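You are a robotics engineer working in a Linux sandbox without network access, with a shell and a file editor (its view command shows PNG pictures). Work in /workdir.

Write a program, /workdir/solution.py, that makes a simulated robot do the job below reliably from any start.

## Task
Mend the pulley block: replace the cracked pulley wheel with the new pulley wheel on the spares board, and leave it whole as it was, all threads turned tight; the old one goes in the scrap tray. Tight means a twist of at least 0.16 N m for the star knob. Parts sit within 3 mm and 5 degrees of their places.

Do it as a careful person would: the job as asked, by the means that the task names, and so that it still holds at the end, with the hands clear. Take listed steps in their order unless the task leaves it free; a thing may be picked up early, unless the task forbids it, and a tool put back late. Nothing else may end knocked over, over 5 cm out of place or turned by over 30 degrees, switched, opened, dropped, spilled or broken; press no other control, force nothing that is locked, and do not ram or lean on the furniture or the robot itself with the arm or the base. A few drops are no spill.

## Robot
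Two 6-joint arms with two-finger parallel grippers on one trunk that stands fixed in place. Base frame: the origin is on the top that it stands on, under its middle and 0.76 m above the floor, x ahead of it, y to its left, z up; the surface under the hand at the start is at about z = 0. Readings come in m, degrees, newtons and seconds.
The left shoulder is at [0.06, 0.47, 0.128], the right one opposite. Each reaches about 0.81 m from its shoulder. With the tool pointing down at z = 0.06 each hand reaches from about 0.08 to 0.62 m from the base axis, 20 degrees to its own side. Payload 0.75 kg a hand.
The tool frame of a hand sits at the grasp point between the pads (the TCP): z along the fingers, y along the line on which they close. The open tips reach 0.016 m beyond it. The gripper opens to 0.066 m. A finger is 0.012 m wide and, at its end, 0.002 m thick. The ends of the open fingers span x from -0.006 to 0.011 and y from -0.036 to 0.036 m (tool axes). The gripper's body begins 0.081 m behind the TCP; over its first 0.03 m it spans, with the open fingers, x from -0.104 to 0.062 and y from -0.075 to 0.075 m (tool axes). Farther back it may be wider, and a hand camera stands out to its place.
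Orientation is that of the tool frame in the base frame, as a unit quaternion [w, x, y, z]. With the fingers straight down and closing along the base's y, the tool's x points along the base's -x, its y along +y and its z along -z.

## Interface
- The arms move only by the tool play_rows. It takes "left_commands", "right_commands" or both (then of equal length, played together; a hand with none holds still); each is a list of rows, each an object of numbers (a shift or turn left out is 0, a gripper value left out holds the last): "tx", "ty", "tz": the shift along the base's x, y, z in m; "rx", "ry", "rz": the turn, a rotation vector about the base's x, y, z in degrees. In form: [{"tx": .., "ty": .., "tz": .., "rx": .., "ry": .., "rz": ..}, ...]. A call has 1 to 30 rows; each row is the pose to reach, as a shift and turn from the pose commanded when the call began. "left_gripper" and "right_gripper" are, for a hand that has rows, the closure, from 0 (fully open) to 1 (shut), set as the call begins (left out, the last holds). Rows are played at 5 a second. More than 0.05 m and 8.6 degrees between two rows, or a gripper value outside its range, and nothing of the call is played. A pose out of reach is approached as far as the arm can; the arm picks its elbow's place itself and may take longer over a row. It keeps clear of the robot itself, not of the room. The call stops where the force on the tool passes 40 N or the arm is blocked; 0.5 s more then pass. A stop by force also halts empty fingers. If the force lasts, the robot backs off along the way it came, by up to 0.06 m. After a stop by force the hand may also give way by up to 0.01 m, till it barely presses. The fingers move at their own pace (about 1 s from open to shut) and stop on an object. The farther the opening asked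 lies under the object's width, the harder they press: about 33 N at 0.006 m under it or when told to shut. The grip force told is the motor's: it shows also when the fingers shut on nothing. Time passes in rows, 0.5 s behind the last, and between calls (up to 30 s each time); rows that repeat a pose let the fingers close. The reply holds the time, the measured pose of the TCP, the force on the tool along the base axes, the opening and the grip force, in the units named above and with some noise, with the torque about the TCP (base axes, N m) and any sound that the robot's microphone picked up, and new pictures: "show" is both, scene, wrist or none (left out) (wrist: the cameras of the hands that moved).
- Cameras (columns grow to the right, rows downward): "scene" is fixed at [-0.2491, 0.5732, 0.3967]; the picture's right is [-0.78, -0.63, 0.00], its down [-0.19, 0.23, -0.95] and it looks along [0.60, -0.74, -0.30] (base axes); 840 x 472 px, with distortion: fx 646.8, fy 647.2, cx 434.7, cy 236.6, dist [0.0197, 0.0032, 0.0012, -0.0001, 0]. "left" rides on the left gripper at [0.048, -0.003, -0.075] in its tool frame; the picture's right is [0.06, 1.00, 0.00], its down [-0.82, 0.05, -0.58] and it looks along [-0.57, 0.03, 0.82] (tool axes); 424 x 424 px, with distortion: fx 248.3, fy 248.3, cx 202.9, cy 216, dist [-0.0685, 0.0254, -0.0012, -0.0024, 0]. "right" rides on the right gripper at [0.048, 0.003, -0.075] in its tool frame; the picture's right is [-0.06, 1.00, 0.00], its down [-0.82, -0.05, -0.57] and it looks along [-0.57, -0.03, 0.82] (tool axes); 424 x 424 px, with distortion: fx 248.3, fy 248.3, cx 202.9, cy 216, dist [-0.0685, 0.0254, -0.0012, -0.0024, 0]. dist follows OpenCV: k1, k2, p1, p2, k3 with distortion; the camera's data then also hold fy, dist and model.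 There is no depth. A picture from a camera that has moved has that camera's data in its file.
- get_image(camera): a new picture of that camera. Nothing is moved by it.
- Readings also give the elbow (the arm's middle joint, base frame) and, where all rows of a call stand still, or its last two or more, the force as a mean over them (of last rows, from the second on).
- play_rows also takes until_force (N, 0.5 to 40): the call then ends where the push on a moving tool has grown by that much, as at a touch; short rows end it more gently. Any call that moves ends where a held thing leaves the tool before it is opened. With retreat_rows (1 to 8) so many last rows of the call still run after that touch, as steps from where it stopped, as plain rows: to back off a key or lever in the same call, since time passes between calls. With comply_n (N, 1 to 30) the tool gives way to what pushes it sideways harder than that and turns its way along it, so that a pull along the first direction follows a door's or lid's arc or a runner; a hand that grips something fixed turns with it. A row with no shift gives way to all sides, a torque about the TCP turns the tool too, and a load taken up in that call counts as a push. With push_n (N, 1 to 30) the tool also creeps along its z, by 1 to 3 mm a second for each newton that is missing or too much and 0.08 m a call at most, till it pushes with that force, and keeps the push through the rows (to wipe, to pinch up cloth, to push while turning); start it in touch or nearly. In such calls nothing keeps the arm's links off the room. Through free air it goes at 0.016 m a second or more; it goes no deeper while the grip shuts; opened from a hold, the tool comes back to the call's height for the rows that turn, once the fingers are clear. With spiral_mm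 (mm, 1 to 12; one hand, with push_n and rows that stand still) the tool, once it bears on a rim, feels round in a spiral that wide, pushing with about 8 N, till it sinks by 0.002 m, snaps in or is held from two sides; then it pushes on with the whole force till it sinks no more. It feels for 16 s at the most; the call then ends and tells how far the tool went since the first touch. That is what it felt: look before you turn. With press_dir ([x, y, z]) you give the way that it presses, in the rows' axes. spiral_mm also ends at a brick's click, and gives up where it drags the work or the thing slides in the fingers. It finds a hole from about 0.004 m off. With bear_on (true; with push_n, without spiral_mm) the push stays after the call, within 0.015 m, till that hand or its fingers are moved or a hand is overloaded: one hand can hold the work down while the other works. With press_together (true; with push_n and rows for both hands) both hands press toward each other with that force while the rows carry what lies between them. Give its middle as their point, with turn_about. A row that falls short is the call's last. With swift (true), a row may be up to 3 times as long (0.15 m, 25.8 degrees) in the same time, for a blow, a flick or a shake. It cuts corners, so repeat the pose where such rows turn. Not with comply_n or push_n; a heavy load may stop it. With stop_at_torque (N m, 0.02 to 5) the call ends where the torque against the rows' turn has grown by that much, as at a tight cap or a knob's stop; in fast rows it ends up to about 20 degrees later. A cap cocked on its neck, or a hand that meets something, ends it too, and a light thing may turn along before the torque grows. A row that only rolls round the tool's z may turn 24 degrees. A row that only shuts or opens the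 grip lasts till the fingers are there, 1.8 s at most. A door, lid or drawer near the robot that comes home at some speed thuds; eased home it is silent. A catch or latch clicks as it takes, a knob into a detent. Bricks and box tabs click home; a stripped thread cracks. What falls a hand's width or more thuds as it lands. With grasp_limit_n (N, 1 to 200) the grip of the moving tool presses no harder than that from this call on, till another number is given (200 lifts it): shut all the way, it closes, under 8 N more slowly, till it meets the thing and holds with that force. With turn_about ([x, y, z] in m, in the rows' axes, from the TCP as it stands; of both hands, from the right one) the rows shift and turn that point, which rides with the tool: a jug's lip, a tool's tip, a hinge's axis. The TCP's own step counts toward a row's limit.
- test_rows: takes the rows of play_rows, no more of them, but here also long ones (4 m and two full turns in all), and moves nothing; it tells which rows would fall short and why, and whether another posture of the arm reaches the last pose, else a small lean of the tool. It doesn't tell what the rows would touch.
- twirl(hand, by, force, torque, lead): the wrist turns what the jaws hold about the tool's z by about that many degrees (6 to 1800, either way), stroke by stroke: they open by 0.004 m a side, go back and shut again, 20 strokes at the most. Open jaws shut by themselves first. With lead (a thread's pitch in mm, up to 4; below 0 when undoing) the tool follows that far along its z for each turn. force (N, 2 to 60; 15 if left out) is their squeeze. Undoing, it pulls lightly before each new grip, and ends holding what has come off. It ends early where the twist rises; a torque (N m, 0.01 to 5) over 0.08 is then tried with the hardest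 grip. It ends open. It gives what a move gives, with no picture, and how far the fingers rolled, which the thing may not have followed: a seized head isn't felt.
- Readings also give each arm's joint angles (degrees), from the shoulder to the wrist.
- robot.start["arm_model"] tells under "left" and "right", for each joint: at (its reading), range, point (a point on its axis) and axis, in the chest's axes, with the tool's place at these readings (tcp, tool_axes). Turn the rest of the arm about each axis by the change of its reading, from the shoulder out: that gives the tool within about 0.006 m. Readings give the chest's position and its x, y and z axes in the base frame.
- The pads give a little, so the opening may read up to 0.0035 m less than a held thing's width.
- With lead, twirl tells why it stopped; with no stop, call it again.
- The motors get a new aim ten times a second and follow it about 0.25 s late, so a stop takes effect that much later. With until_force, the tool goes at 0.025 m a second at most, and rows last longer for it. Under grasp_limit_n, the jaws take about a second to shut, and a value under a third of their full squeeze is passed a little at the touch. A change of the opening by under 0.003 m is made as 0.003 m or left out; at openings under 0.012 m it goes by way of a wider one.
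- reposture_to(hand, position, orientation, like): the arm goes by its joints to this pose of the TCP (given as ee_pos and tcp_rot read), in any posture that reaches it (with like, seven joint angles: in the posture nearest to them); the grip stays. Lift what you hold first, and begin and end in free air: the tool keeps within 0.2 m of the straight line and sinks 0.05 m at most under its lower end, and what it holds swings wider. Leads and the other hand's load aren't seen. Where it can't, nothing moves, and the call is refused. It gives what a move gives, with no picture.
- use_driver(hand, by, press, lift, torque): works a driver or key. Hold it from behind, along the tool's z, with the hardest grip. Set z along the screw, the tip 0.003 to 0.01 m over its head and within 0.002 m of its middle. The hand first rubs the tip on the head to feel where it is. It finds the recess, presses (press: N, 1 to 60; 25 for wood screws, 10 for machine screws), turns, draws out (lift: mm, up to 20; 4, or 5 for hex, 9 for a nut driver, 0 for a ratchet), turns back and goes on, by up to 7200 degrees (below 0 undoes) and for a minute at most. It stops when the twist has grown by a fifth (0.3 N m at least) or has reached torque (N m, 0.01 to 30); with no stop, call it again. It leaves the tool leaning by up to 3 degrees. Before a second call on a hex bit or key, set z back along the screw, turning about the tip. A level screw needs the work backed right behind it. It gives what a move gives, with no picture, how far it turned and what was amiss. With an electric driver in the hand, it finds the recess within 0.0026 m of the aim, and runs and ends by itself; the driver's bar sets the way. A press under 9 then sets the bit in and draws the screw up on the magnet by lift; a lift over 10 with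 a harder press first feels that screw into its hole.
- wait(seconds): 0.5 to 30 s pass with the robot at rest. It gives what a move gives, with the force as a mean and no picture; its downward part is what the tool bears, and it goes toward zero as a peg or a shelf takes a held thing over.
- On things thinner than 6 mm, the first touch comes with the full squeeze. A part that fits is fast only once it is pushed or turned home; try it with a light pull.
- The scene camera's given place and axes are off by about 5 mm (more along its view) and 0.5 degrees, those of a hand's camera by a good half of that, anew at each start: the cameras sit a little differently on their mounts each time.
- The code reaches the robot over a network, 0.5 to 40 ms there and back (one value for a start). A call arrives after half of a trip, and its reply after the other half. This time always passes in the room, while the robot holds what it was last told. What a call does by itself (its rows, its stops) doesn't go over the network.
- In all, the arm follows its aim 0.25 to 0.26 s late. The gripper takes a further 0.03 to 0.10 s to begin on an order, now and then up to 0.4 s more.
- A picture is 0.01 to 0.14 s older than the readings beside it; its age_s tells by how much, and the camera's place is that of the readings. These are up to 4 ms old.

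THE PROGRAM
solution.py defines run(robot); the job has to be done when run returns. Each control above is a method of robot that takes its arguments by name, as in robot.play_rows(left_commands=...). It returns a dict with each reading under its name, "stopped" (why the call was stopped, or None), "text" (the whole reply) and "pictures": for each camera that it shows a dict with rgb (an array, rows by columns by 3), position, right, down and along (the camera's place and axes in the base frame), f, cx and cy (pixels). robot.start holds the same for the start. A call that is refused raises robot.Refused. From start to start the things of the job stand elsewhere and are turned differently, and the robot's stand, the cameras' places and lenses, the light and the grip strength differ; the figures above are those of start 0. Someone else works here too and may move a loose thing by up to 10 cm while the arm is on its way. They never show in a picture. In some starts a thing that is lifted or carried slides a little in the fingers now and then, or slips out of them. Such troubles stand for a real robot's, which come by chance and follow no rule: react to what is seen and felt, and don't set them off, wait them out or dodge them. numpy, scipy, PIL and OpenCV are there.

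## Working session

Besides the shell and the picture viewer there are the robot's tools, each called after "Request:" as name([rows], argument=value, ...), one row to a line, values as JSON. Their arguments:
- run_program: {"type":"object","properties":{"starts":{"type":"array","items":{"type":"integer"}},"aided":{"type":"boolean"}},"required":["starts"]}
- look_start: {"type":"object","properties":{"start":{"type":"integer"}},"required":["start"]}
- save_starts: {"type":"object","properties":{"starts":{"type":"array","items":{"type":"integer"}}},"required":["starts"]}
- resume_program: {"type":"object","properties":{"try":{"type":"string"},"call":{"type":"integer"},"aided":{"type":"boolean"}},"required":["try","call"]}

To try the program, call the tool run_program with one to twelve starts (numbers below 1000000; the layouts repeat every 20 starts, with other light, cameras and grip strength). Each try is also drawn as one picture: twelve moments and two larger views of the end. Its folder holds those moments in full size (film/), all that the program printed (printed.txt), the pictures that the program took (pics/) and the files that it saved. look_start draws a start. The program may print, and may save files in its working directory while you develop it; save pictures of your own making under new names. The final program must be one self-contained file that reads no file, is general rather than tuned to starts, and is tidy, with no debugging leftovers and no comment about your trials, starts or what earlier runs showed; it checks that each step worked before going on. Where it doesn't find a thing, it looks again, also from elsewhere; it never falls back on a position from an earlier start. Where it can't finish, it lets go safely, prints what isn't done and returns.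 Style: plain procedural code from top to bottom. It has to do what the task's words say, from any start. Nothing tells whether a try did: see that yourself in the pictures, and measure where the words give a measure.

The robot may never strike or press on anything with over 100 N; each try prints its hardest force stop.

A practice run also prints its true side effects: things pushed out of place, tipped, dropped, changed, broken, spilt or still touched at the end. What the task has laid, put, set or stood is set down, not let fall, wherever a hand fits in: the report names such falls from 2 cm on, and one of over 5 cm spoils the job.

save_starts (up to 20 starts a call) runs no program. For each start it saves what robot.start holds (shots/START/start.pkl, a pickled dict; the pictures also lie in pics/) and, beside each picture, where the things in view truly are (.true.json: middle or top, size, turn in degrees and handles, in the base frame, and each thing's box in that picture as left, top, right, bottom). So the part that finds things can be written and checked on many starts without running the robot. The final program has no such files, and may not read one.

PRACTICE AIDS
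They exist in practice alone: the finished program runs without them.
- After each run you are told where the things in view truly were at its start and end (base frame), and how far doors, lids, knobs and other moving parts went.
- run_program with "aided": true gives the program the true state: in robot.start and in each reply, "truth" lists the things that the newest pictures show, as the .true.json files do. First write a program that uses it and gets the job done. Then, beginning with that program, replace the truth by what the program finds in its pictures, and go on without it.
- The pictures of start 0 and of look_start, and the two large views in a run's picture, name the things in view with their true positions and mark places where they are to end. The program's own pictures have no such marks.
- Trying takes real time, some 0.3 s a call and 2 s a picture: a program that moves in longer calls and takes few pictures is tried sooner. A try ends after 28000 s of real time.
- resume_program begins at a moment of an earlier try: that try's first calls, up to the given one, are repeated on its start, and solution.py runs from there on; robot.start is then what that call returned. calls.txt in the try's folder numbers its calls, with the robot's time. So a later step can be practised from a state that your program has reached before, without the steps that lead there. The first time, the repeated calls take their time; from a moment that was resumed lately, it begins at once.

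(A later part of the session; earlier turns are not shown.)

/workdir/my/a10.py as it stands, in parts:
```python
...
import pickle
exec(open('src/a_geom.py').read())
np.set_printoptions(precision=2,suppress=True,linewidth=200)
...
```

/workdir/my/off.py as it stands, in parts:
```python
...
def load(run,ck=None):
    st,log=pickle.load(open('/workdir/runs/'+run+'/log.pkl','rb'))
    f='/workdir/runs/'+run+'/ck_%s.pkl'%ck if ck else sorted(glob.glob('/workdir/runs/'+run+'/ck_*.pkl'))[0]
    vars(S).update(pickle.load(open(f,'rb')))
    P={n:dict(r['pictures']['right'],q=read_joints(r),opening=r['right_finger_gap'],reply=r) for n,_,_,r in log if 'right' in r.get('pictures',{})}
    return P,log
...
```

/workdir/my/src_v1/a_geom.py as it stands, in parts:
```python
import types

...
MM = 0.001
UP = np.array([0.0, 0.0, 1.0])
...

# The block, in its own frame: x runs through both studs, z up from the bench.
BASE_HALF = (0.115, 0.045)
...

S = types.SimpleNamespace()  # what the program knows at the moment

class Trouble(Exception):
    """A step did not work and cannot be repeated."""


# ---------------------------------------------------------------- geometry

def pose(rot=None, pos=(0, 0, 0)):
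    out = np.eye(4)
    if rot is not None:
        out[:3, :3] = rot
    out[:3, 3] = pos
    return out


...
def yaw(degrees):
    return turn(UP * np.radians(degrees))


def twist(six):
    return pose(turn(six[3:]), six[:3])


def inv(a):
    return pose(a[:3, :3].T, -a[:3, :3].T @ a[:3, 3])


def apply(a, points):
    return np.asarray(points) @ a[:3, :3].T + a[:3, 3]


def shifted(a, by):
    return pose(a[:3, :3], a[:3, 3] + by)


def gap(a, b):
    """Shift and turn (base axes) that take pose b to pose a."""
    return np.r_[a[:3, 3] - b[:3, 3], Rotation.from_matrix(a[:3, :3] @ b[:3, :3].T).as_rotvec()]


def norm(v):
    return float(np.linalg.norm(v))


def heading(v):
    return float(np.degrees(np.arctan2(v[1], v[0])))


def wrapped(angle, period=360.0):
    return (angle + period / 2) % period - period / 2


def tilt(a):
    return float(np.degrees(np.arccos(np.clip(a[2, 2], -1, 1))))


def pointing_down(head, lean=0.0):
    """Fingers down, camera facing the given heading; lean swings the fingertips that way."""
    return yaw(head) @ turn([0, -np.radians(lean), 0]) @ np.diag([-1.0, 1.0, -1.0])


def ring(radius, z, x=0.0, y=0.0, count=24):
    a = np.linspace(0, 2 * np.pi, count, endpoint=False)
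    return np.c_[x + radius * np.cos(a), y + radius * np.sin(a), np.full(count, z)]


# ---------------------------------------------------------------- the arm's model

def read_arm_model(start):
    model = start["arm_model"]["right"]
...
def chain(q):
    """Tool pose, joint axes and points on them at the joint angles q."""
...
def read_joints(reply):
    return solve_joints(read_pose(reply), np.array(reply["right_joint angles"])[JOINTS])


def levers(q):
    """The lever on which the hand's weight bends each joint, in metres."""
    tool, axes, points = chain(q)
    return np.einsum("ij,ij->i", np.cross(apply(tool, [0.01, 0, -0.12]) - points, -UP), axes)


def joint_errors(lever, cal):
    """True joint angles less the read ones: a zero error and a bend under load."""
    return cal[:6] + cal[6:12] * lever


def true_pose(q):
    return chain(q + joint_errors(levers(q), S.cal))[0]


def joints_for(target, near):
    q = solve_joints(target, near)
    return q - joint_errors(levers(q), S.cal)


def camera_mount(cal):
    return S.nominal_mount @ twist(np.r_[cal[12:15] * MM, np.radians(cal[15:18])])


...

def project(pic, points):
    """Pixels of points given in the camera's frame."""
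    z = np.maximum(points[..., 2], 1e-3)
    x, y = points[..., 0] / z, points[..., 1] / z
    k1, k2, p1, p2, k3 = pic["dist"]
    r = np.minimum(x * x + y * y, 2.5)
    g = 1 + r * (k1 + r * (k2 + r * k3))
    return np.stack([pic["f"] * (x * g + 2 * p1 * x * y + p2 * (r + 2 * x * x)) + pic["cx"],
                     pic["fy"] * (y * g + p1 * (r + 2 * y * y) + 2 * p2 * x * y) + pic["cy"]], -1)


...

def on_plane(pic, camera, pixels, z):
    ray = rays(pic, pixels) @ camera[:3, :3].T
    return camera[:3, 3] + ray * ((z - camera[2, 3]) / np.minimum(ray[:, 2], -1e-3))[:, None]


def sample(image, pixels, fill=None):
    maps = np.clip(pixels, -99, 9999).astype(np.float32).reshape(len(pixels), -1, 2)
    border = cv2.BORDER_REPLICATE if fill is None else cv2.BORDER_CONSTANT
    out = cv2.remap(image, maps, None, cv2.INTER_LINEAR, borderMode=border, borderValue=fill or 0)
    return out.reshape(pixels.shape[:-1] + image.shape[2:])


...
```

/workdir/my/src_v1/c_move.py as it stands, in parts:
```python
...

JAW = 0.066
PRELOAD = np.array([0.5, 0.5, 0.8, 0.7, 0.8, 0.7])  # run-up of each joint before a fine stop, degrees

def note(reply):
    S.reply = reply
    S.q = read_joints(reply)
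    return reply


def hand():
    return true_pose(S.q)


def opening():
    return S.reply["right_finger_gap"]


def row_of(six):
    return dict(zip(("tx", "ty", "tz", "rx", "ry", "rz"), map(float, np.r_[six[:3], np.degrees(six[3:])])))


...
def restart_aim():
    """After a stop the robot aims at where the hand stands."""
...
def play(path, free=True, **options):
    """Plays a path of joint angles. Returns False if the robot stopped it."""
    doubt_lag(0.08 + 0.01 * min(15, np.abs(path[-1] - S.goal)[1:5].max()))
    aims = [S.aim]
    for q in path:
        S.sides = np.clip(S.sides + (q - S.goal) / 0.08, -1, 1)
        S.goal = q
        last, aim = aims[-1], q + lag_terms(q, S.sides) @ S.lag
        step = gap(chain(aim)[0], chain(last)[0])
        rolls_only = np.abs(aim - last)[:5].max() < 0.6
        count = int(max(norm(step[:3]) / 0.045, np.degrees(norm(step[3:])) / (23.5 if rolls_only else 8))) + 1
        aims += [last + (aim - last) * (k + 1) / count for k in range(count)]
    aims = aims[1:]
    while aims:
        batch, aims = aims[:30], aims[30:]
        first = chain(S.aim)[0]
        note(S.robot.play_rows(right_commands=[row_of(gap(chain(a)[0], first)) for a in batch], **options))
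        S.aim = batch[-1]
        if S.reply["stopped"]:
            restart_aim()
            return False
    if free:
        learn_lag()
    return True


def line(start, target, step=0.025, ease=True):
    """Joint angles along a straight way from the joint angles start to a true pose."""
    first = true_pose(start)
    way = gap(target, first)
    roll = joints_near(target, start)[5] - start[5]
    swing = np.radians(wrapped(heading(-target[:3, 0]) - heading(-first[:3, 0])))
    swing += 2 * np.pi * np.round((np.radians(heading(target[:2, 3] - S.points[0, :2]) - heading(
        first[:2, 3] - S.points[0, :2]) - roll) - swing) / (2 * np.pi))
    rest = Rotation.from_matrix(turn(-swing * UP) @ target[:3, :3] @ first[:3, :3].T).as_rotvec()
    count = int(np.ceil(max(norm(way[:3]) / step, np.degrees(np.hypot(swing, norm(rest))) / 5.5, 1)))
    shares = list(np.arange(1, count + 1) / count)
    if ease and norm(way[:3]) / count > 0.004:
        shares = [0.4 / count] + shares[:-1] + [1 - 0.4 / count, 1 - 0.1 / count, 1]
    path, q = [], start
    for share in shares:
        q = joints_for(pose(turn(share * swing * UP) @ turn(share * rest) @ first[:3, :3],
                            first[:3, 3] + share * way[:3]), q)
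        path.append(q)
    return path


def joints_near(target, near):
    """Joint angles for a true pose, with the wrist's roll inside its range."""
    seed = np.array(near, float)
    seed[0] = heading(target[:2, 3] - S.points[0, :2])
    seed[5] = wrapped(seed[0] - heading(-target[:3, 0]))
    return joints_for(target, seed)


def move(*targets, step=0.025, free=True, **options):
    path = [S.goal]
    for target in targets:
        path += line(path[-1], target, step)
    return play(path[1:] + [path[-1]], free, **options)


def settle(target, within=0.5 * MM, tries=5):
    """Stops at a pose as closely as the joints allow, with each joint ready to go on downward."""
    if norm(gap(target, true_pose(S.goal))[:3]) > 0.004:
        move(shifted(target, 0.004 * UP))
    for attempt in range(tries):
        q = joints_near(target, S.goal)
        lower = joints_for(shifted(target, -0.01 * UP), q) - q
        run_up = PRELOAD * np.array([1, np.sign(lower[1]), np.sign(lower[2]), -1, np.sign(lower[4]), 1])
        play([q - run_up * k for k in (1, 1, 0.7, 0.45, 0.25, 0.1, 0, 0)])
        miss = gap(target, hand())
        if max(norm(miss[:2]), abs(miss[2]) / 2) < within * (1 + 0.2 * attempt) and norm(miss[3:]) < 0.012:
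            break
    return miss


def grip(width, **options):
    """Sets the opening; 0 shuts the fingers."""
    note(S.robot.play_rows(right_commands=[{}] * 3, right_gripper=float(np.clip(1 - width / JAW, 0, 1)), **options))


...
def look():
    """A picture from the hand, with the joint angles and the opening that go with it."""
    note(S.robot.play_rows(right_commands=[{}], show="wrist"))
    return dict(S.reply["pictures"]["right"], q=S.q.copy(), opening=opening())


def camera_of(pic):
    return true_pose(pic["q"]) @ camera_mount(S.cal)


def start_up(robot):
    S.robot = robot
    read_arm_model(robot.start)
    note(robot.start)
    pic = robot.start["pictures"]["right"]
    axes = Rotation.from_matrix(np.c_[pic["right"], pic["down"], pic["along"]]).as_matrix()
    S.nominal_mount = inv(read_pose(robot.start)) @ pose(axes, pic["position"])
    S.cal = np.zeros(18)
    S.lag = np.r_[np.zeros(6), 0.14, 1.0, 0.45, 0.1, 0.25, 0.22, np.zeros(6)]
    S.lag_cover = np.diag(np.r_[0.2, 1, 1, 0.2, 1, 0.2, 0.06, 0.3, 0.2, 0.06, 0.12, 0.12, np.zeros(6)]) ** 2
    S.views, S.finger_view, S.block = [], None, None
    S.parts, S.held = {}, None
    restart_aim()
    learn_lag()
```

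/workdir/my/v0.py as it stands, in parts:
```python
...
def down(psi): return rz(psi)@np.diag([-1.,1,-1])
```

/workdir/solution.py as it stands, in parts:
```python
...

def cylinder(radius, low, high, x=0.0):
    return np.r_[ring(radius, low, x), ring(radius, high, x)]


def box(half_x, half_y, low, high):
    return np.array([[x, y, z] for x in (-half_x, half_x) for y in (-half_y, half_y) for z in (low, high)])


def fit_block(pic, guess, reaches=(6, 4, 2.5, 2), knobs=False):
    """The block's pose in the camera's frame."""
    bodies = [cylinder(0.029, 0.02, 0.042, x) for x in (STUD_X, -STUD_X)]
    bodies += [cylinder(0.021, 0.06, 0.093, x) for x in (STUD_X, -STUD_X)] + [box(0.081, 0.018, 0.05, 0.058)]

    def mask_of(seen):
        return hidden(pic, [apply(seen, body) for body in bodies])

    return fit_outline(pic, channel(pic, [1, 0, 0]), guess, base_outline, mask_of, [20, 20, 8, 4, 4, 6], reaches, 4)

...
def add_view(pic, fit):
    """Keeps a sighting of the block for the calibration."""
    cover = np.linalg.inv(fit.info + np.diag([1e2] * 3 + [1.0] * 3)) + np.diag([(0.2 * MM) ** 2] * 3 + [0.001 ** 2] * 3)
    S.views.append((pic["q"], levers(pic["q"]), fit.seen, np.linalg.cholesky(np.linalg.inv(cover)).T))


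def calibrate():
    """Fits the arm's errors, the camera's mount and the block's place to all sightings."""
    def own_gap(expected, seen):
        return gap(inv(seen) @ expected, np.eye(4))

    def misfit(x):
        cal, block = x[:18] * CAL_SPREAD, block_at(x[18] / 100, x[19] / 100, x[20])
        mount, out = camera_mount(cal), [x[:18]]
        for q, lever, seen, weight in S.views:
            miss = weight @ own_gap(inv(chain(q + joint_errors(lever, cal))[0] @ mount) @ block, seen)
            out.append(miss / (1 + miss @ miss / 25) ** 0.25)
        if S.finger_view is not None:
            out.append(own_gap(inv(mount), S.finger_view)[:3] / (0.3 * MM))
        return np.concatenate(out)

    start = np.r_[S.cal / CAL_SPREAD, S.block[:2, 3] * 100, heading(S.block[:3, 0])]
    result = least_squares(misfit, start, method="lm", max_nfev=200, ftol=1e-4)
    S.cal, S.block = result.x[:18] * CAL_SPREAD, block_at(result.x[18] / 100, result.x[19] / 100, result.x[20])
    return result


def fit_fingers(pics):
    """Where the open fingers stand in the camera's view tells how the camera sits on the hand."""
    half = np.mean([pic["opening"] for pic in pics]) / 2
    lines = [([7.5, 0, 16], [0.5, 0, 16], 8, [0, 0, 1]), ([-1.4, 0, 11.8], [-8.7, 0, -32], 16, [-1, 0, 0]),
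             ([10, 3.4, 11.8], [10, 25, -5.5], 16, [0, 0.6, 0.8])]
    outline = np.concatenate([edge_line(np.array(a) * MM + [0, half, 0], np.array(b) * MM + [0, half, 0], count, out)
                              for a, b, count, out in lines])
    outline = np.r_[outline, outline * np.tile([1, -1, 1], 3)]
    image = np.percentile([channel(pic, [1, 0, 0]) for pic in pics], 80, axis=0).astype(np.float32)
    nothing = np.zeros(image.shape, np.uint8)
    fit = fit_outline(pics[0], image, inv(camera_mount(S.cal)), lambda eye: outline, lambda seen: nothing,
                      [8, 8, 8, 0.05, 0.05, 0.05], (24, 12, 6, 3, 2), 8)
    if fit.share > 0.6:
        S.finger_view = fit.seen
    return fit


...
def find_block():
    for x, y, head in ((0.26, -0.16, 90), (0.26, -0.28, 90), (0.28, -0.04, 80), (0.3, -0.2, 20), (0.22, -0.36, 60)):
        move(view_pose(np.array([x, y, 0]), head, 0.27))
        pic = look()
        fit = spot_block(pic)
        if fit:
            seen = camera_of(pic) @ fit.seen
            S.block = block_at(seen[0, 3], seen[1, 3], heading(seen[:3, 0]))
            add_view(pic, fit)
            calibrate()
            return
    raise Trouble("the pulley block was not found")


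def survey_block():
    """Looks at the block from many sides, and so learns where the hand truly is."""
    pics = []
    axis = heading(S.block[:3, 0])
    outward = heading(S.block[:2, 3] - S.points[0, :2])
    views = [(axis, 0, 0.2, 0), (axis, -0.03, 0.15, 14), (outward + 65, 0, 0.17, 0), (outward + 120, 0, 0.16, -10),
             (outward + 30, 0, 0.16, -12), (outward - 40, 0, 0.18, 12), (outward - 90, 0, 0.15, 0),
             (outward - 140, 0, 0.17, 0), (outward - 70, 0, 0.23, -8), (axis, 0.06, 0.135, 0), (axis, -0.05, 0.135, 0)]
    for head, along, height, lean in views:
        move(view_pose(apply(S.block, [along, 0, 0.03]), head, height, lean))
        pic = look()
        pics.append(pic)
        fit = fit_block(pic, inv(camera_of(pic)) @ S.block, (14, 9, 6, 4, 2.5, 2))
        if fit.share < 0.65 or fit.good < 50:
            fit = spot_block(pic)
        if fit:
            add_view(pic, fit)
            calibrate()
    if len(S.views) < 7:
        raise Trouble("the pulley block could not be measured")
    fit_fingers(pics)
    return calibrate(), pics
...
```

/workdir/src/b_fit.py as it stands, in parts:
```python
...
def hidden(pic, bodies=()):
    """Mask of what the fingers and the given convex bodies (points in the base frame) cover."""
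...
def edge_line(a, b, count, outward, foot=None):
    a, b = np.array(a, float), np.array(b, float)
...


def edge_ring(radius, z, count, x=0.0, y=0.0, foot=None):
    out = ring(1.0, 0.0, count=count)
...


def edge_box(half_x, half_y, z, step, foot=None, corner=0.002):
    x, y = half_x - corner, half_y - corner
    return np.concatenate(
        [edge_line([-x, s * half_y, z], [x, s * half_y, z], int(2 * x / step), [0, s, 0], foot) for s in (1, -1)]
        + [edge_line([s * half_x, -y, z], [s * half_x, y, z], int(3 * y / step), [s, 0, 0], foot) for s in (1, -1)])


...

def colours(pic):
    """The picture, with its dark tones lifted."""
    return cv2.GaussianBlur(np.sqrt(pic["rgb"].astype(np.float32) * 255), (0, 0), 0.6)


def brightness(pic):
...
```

```bash
cd /workdir && python3 - <<'E'
s=open('src/a_geom.py').read()
a=s.index("# The block, in its own frame");b=s.index("S = types")
s=s[:a]+'''JAW = 0.066  # widest opening of the fingers
TIP = 0.0167  # from the TCP to the fingertips
CARRY = 0.125  # height of the TCP at which a held part clears the block

# The block, in its own frame: x runs through both studs, z up from the bench.
BASE_HALF = (0.115, 0.045)
BASE_TOP = 0.012
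STUD_X = 0.05
STUD_SHOULDER = 0.062
STUD_TOP = 0.076
PITCH = 0.00125

'''+s[b:]
s=s.replace('''    """A step did not work and cannot be repeated."""
''','''    """A step did not work and cannot be repeated."""


class Slipped(Exception):
    """The held part has left the fingers."""
''')
s=s.replace('''def gap(a, b):''','''def at_height(a, z):
    return shifted(a, (z - a[2, 3]) * UP)


def gap(a, b):''')
s=s.replace('''def tilt(a):''','''def bearing(a):
    return heading(a[:3, 0])


def upright(position, head):
    return pose(yaw(head), position)


def tilt(a):''')
s=s.replace('''

# ---------------------------------------------------------------- the arm's model''','''

def cylinder(radius, low, high, x=0.0):
    return np.r_[ring(radius, low, x), ring(radius, high, x)]


def box(half_x, half_y, low, high):
    return np.array([[x, y, z] for x in (-half_x, half_x) for y in (-half_y, half_y) for z in (low, high)])


def from_axis(points, at, half):
    """Level distance of points from a line that runs that far either way along a pose's x."""
    local = apply(inv(upright(at[:3, 3], bearing(at))), points)
    return np.hypot(np.maximum(np.abs(local[..., 0]) - half, 0), local[..., 1])


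# ---------------------------------------------------------------- the arm's model''')
s=s.replace('''def camera_mount(cal):''','''def outward(point):
    """Heading from the shoulder to a point."""
    return heading(point[:2] - S.points[0, :2])


def joints_near(target, near):
    """Joint angles for a true pose, with the wrist's roll inside its range."""
    seed = np.array(near, float)
    seed[0] = outward(target[:3, 3])
    seed[5] = wrapped(seed[0] - heading(-target[:3, 0]))
    return joints_for(target, seed)


def reachable(target):
    q = joints_near(target, [0, 20, 100, 0, 60, 0])
    inside = (q > S.limits[:, 0] + 4).all() and (q < S.limits[:, 1] - 4).all() and q[2] > 25
    return inside and norm(gap(target, true_pose(q))) < 0.005


def camera_mount(cal):''')
s=s.replace('''def project(pic, points):''','''def camera_of(pic):
    return true_pose(pic["q"]) @ camera_mount(S.cal)


def project(pic, points):''')
open('src/a_geom.py','w').write(s)

s=open('src/b_fit.py').read()
a=s.index("def edge_box");b=s.index("def colours")
s=s[:a]+'''def edge_box(half_x, half_y, z, step, corner, foot=None):
    """A rectangle with round corners."""
    x, y = half_x - corner, half_y - corner
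    pieces = []
    for s in (1, -1):
        pieces.append(edge_line([-x, s * half_y, z], [x, s * half_y, z], int(2 * x / step), [0, s, 0], foot))
        pieces.append(edge_line([s * half_x, -y, z], [s * half_x, y, z], int(3 * y / step), [s, 0, 0], foot))
        for t in (1, -1):
            arc = edge_ring(corner, z, 4 * int(2 * corner / step + 1), s * x, t * y, foot)
            pieces.append(arc[(s * arc[:, 6] > 0.1) & (t * arc[:, 7] > 0.1)])
    return np.concatenate(pieces)


def facing(outline, eye):
    """The points of an outline as they show from one or many places given in its own frame."""
    toward = ((eye[..., None, :] - outline[:, :3]) * outline[:, 6:9]).sum(-1) > 0
    return outline[:, :3] + (toward * (outline[:, 9] - outline[:, 2]))[..., None] * UP


def measure_edges(view, seen, outline, reach, contrast):
    """Looks across the projected outline for the steepest change of a colour image, or for the
    steepest outward rise of a grey one."""
    pic, image, mask = view
    points = facing(outline, inv(seen)[:3, 3])
    pixels = project(pic, apply(seen, points))
    along = project(pic, apply(seen, points + 1e-4 * outline[:, 3:6])) - pixels
    across = project(pic, apply(seen, points + 1e-4 * outline[:, 6:9])) - pixels
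    normal = np.c_[along[:, 1], -along[:, 0]] / (np.linalg.norm(along, axis=1)[:, None] + 1e-12)
    normal *= np.where((normal * across).sum(1) < 0, -1, 1)[:, None]
    steps = np.arange(-reach - 1, reach + 1.01, 0.25)
    lines = pixels[:, None] + steps[None, :, None] * normal[:, None]
    profile = sample(image, lines)
    rise = profile[:, 6:] - profile[:, :-6]
    if rise.ndim == 3:
        rise = np.linalg.norm(rise, axis=2)
    rise[sample(mask, lines[:, 3:-3], fill=1) > 0] = 0
    steps, rows = steps[3:-3], np.arange(len(outline))
    best = np.clip((rise * (1 - 0.5 * (steps / (reach + 1)) ** 2)).argmax(1), 1, len(steps) - 2)
    before, peak, after = rise[rows, best - 1], rise[rows, best], rise[rows, best + 1]
    offset = steps[best] + 0.125 * np.clip((before - after) / np.minimum(before - 2 * peak + after, -1e-6), -4, 4)
    visible = sample(mask, pixels, fill=1) == 0
    found = visible & (peak > contrast) & (np.minimum(before, after) > 0) & (np.abs(offset) < reach)
    return points[found], (pixels + offset[:, None] * normal)[found], normal[found], int(visible.sum())


def fit_outline(view, outline, guess, spread, reaches, contrast=5):
    """Fits a thing's pose to the edges in a view: a picture, the image to search and a mask.

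    spread says how far (mm and degrees, in the thing's axes) the pose may be off the guess.
    """
    spread = np.r_[np.array(spread[:3]) * MM, np.radians(spread[3:])]
    seen, six = inv(camera_of(view[0])) @ guess, np.zeros(6)
    for reach in reaches:
        points, goal, normal, visible = measure_edges(view, seen @ twist(six), outline, reach, contrast)

        def misfit(x):
            return ((project(view[0], apply(seen @ twist(x), points)) - goal) * normal).sum(1)

        for _ in range(4):
            miss = misfit(six)
            jac = np.stack([(misfit(six + 1e-6 * e) - miss) / 1e-6 for e in np.eye(6)], 1)
            scale = max(0.4, reach / 4)
            weight = 1 / (1 + (miss / scale) ** 2) / (2 * scale) ** 2
            info = (jac * weight[:, None]).T @ jac
            six -= np.linalg.solve(info + np.diag(spread ** -2), jac.T @ (weight * miss) + six / spread ** 2)
    good = int((np.abs(misfit(six)) < 0.8).sum())
    return types.SimpleNamespace(at=guess @ twist(six), info=info, good=good, share=good / max(1, visible))


'''+s[b:]
open('src/b_fit.py','w').write(s)

s=open('src/c_move.py').read()
s=s.replace("JAW = 0.066\n","")
a=s.index("def joints_near");b=s.index("def move(")
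s=s[:a]+s[b:]
a=s.index("def camera_of");b=s.index("def start_up")
s=s[:a]+s[b:]
s=s.replace('''    S.q = read_joints(reply)
    return reply
''','''    S.q = read_joints(reply)
    if reply.get("stopped"):
        restart_aim()
    if S.held and opening() < S.held.kind.width - 0.008:
        raise Slipped
''')
s=s.replace('''        note(S.robot.play_rows(right_commands=[row_of(gap(chain(a)[0], first)) for a in batch], **options))
        S.aim = batch[-1]
        if S.reply["stopped"]:
            restart_aim()
            return False
''','''        S.aim = batch[-1]
        note(S.robot.play_rows(right_commands=[row_of(gap(chain(a)[0], first)) for a in batch], **options))
        if S.reply["stopped"]:
            return False
''')
s=s.replace('''    swing += 2 * np.pi * np.round((np.radians(heading(target[:2, 3] - S.points[0, :2]) - heading(
        first[:2, 3] - S.points[0, :2]) - roll) - swing) / (2 * np.pi))
''','''    needed = np.radians(outward(target[:3, 3]) - outward(first[:3, 3]) - roll)
    swing += 2 * np.pi * np.round((needed - swing) / (2 * np.pi))
''')
s=s.replace('''def settle(target''','''def aimed():
    return true_pose(S.goal)


def travel(target, over=CARRY):
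    """Goes to a pose through free air: up, across and down."""
    for attempt in range(3):
        here = aimed()
        stops = [target]
        if norm(gap(target, here)[:2]) > 0.012 or norm(gap(target, here)[3:]) > 0.3:
            height = over + 0.03 * attempt
            stops = [at_height(p, height) for p in (here, target) if p[2, 3] < height - 0.004] + stops
        if move(*stops):
            return
    raise Trouble("the arm is blocked")


def creep(z, step=0.0015):
    """Moves straight up or down where the hand may meet something; returns how far it stays short."""
    start = aimed()
    move(at_height(start, z), step=step, free=False)
    return (z - hand()[2, 3]) * np.sign(z - start[2, 3])


def settle(target''')
s=s.replace('''    if norm(gap(target, true_pose(S.goal))[:3]) > 0.004:
        move(shifted(target, 0.004 * UP))
''','''    if norm(gap(target, aimed())[:3]) > 0.005 or norm(gap(target, aimed())[3:]) > 0.1:
        move(shifted(target, 0.003 * UP))
''')
s=s.replace('''            break
    return miss
''','''            return
''')
s=s.replace('''def grip(width, **options):
    """Sets the opening; 0 shuts the fingers."""
    note(S.robot.play_rows(right_commands=[{}] * 3, right_gripper=float(np.clip(1 - width / JAW, 0, 1)), **options))
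''','''def grip(width):
    """Sets the opening; 0 shuts the fingers."""
    note(S.robot.play_rows(right_commands=[{}] * 3, right_gripper=float(np.clip(1 - width / JAW, 0, 1))))
''')
s=s.replace('''    S.robot = robot
    read_arm_model''','''    S.robot, S.held = robot, None
    read_arm_model''')
s=s.replace('''    S.parts, S.held = {}, None
''','''    S.things, S.bench, S.taken = [], None, []
''')
open('src/c_move.py','w').write(s)
E
cat > src/d_block.py <<'E'


# ---------------------------------------------------------------- the block and the calibration

# How far the arm's zeros, its bends and the camera's mount may be off.
CAL_SPREAD = np.array([1.5, 1, 1, 3, 3, 3, 0.01, 1.5, 1.5, 5, 5, 0.01, 3, 3, 3, 0.35, 0.35, 0.35])
BASE_OUTLINE = np.concatenate([edge_box(*BASE_HALF, BASE_TOP, 0.005, 0.0124, foot=0)] + [
    edge_ring(0.0049, BASE_TOP + 0.0006, 12, x, y) for x in (0.101, -0.101) for y in (0.028, -0.028)])
STACK = [box(0.082, 0.019, 0.05, 0.058)] + [
    cylinder(radius, low, high, x) for x in (STUD_X, -STUD_X) for radius, low, high in ((0.03, 0.02, 0.042),
                                                                                         (0.021, 0.06, 0.093))]


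def held_body(pic):
    return [apply(true_pose(pic["q"]) @ S.held.hold, S.held.kind.body)] if S.held else []


def fit_block(pic, guess, spread, reaches):
    """Fits the dark base against the brighter bench."""
    view = pic, brightness(pic), hidden(pic, [apply(guess, body) for body in STACK] + held_body(pic))
    return fit_outline(view, BASE_OUTLINE, guess, spread, reaches, 4)


def fit_block_freely(pic, guess):
    for reaches in ((14, 10, 6, 4), (4, 2.5, 2)):
        fit = fit_block(pic, guess, [20, 20, 8, 4, 4, 6], reaches)
        guess = fit.at
    return fit if fit.share > 0.62 and fit.good > 50 else None


def set_block(at):
    S.block = upright(apply(at, [0, 0, 0.05]) * [1, 1, 0], bearing(at))


def add_view(pic, fit):
    """Keeps a sighting of the block for the calibration."""
    cover = np.linalg.inv(fit.info + np.diag([1e2] * 3 + [1.0] * 3)) + np.diag([0.2 * MM] * 3 + [0.001] * 3) ** 2
    weight = np.linalg.cholesky(np.linalg.inv(cover)).T
    S.views.append((pic["q"], levers(pic["q"]), inv(camera_of(pic)) @ fit.at, weight))


def calibrate():
    """Fits the arm's errors, the camera's mount and the block's place to all sightings."""
    def unpack(x):
        return x[:18] * CAL_SPREAD, upright([x[18] / 100, x[19] / 100, 0], x[20])

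    def misfit(x):
        cal, block = unpack(x)
        mount, out = camera_mount(cal), [x[:18]]
        for q, lever, seen, weight in S.views:
            camera = chain(q + joint_errors(lever, cal))[0] @ mount
            miss = weight @ gap(inv(camera @ seen) @ block, np.eye(4))
            out.append(miss / (1 + miss @ miss / 25) ** 0.25)
        if S.finger_view is not None:
            out.append(inv(mount @ S.finger_view)[:3, 3] / (0.3 * MM))
        return np.concatenate(out)

    start = np.r_[S.cal / CAL_SPREAD, S.block[:2, 3] * 100, bearing(S.block)]
    S.cal, S.block = unpack(least_squares(misfit, start, method="lm", max_nfev=200, ftol=1e-4).x)


def fit_fingers(pics):
    """Where the open fingers stand in the camera's view tells how the camera sits on the hand."""
    pad = [0, np.mean([pic["opening"] for pic in pics]) / 2, 0]
    lines = [([7.5, 0, 16], [0.5, 0, 16], 8, [0, 0, 1]), ([-1.4, 0, 11.8], [-8.7, 0, -32], 16, [-1, 0, 0]),
             ([10, 3.4, 11.8], [10, 25, -5.5], 16, [0, 0.6, 0.8])]
    outline = np.concatenate([edge_line(np.array(a) * MM + pad, np.array(b) * MM + pad, count, side)
                              for a, b, count, side in lines])
    outline = np.r_[outline, outline * [1, -1, 1, 1, -1, 1, 1, -1, 1, 1]]
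    image = np.percentile([brightness(pic) for pic in pics], 80, axis=0).astype(np.float32)
    view = pics[0], image, np.zeros(image.shape, np.uint8)
    fit = fit_outline(view, outline, true_pose(pics[0]["q"]), [8, 8, 8, 0.05, 0.05, 0.05], (24, 12, 6, 3, 2), 8)
    if fit.share > 0.6:
        S.finger_view = inv(camera_of(pics[0])) @ fit.at


def spot_block(pic):
    """Two red knobs a stud's distance apart, with the base's outline under them."""
    rgb = cv2.GaussianBlur(pic["rgb"].astype(np.float32), (0, 0), 1.0)
    red = (rgb[..., 0] - rgb[..., 1:].max(2)) / (rgb[..., 0] + 25) > 0.36
    knobs, fits = [], []
    for contour in cv2.findContours(red.astype(np.uint8), cv2.RETR_EXTERNAL, cv2.CHAIN_APPROX_NONE)[0]:
        middle, sides, _ = cv2.minAreaRect(on_plane(pic, contour[:, 0], 0.085)[:, :2].astype(np.float32))
        if 0.024 < min(sides) and max(sides) < 0.07:
            knobs.append(np.r_[middle, 0])
    for a, b in itertools.combinations(knobs, 2):
        if abs(norm(a - b) - 2 * STUD_X) < 0.022:
            away = outward((a + b) / 2)
            fits.append(fit_block_freely(pic, upright((a + b) / 2, away + wrapped(heading(a - b) - away, 180))))
    return max((fit for fit in fits if fit and tilt(fit.at) < 14), key=lambda fit: fit.good, default=None)


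def look_at(point, head, height, lean=0.0):
    """A picture from that height over the bench, with the point clear above the fingers in it."""
    for head, lean in [(head, lean)] + [(outward(point), more) for more in (0, 10, 20, 30, 40)]:
        back = (height + 0.075 - point[2]) * np.tan(np.radians(12 + lean)) - 0.048 + 0.075 * np.sin(np.radians(lean))
        target = pose(pointing_down(head, lean), np.r_[point[:2] - back * yaw(head)[:2, 0], height])
        if reachable(target):
            travel(target)
            break
    return look()


def find_block():
    for x, y, head in ((0.26, -0.16, 90), (0.26, -0.28, 90), (0.28, -0.04, 80), (0.3, -0.2, 20), (0.22, -0.36, 60)):
        pic = look_at(np.array([x, y, 0]), head, 0.27)
        fit = spot_block(pic)
        if fit:
            set_block(fit.at)
            add_view(pic, fit)
            calibrate()
            return
    raise Trouble("the pulley block was not found")


def survey_block():
    """Looks at the block from many sides, and so learns where the hand truly is."""
    pics = []
    axis, away = bearing(S.block), outward(S.block[:3, 3])
    views = [(axis, 0, 0.2, 0), (axis, -0.03, 0.15, 14), (away + 65, 0, 0.17, 0), (away + 120, 0, 0.16, -10),
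             (away + 30, 0, 0.16, -12), (away - 40, 0, 0.18, 12), (away - 90, 0, 0.15, 0), (away - 140, 0, 0.17, 0),
             (away - 70, 0, 0.23, -8), (axis, 0.06, 0.135, 0), (axis, -0.05, 0.135, 0)]
    for head, along, height, lean in views:
        pic = look_at(apply(S.block, [along, 0, 0.03]), head, height, lean)
        pics.append(pic)
        fit = fit_block_freely(pic, S.block) or spot_block(pic)
        if fit:
            add_view(pic, fit)
            calibrate()
    if len(S.views) < 7:
        raise Trouble("the pulley block could not be measured")
    fit_fingers(pics)
    calibrate()
    return pics
E
python3 - <<'E'
s=open('/workdir/src/a_geom.py').read()
s=s.replace("import types","import itertools\nimport types")
s=s.replace('''def on_plane(pic, camera, pixels, z):
''','''def on_plane(pic, pixels, z):
    camera = camera_of(pic)
''')
open('/workdir/src/a_geom.py','w').write(s)
E
cat > my/a23.py <<'E'
exec(open('/workdir/my/off.py').read())
P,log=load('008_start2');S.held=None
S.cal=np.zeros(18);S.views=[];S.finger_view=None
f=spot_block(P[3]);set_block(f.at);add_view(P[3],f);calibrate()
for n in range(9,30,2):
    f=fit_block_freely(P[n],S.block);print(n,f.good,round(f.share,2),end=' | ');add_view(P[n],f);calibrate()
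fit_fingers([P[n] for n in range(9,30,2)]);calibrate();print();print(S.cal,S.block[:3,3]*1000,bearing(S.block))
for n in range(9,30,2):
    g=gap(inv(S.block)@fit_block_freely(P[n],S.block).at,np.eye(4));print(g[:3]*1000,np.degrees(g[3:]),end='')
pickle.dump((S.cal,S.block),open('my/cal2.pkl','wb'))
P,log=load('009_start2','washers');S.cal=pickle.load(open('my/cal2.pkl','rb'))[0]
print();print([round(1000*true_pose(read_joints(r))[2,3],1) for n,_,_,r in log if n in (196,207,224,253,307,366,399,430)])
E
python3 my/a23.py
```

```text
9 93 1.0 | 11 144 1.0 | 13 96 1.0 | 15 145 1.0 | 17 111 1.0 | 19 100 0.99 | 21 118 1.0 | 23 90 0.99 | 25 182 1.0 | 27 88 1.0 | 29 124 0.98 | 
[-0.   -0.09 -0.27  0.47 -0.94  3.27  0.    0.14 -0.69  2.55  2.76 -0.   -1.43 -2.63 -0.12 -0.09 -0.01  0.07] [195.11 -79.02   0.  ] 87.31998827307508
[-0.37  0.09  0.3 ] [0.31 0.03 0.04][-0.05  0.06 -0.12] [-0.34  0.06  0.03][-0.25 -0.01  0.29] [-0.39  0.07 -0.02][ 0.02  0.03 -0.19] [ 0.3   0.09 -0.  ][-0.16  0.03 -0.16] [-0.32  0.01 -0.01][-0.04 -0.53 -0.26] [-0.92 -0.88  0.25][0.1  0.05 0.03] [ 0.2  -0.28  0.1 ][-0.71  0.43 -0.58] [-0.62 -0.23 -0.02][-0.15 -0.21  0.09] [-0.44 -0.25 -0.03][ 0.16 -0.16 -0.37] [-0.1  -0.25  0.01][-0.06 -0.15  0.34] [-0.21 -0.07 -0.03]
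[np.float64(17.4), np.float64(29.2), np.float64(75.3), np.float64(75.2), np.float64(58.1), np.float64(17.0), np.float64(17.3), np.float64(17.5)]
```

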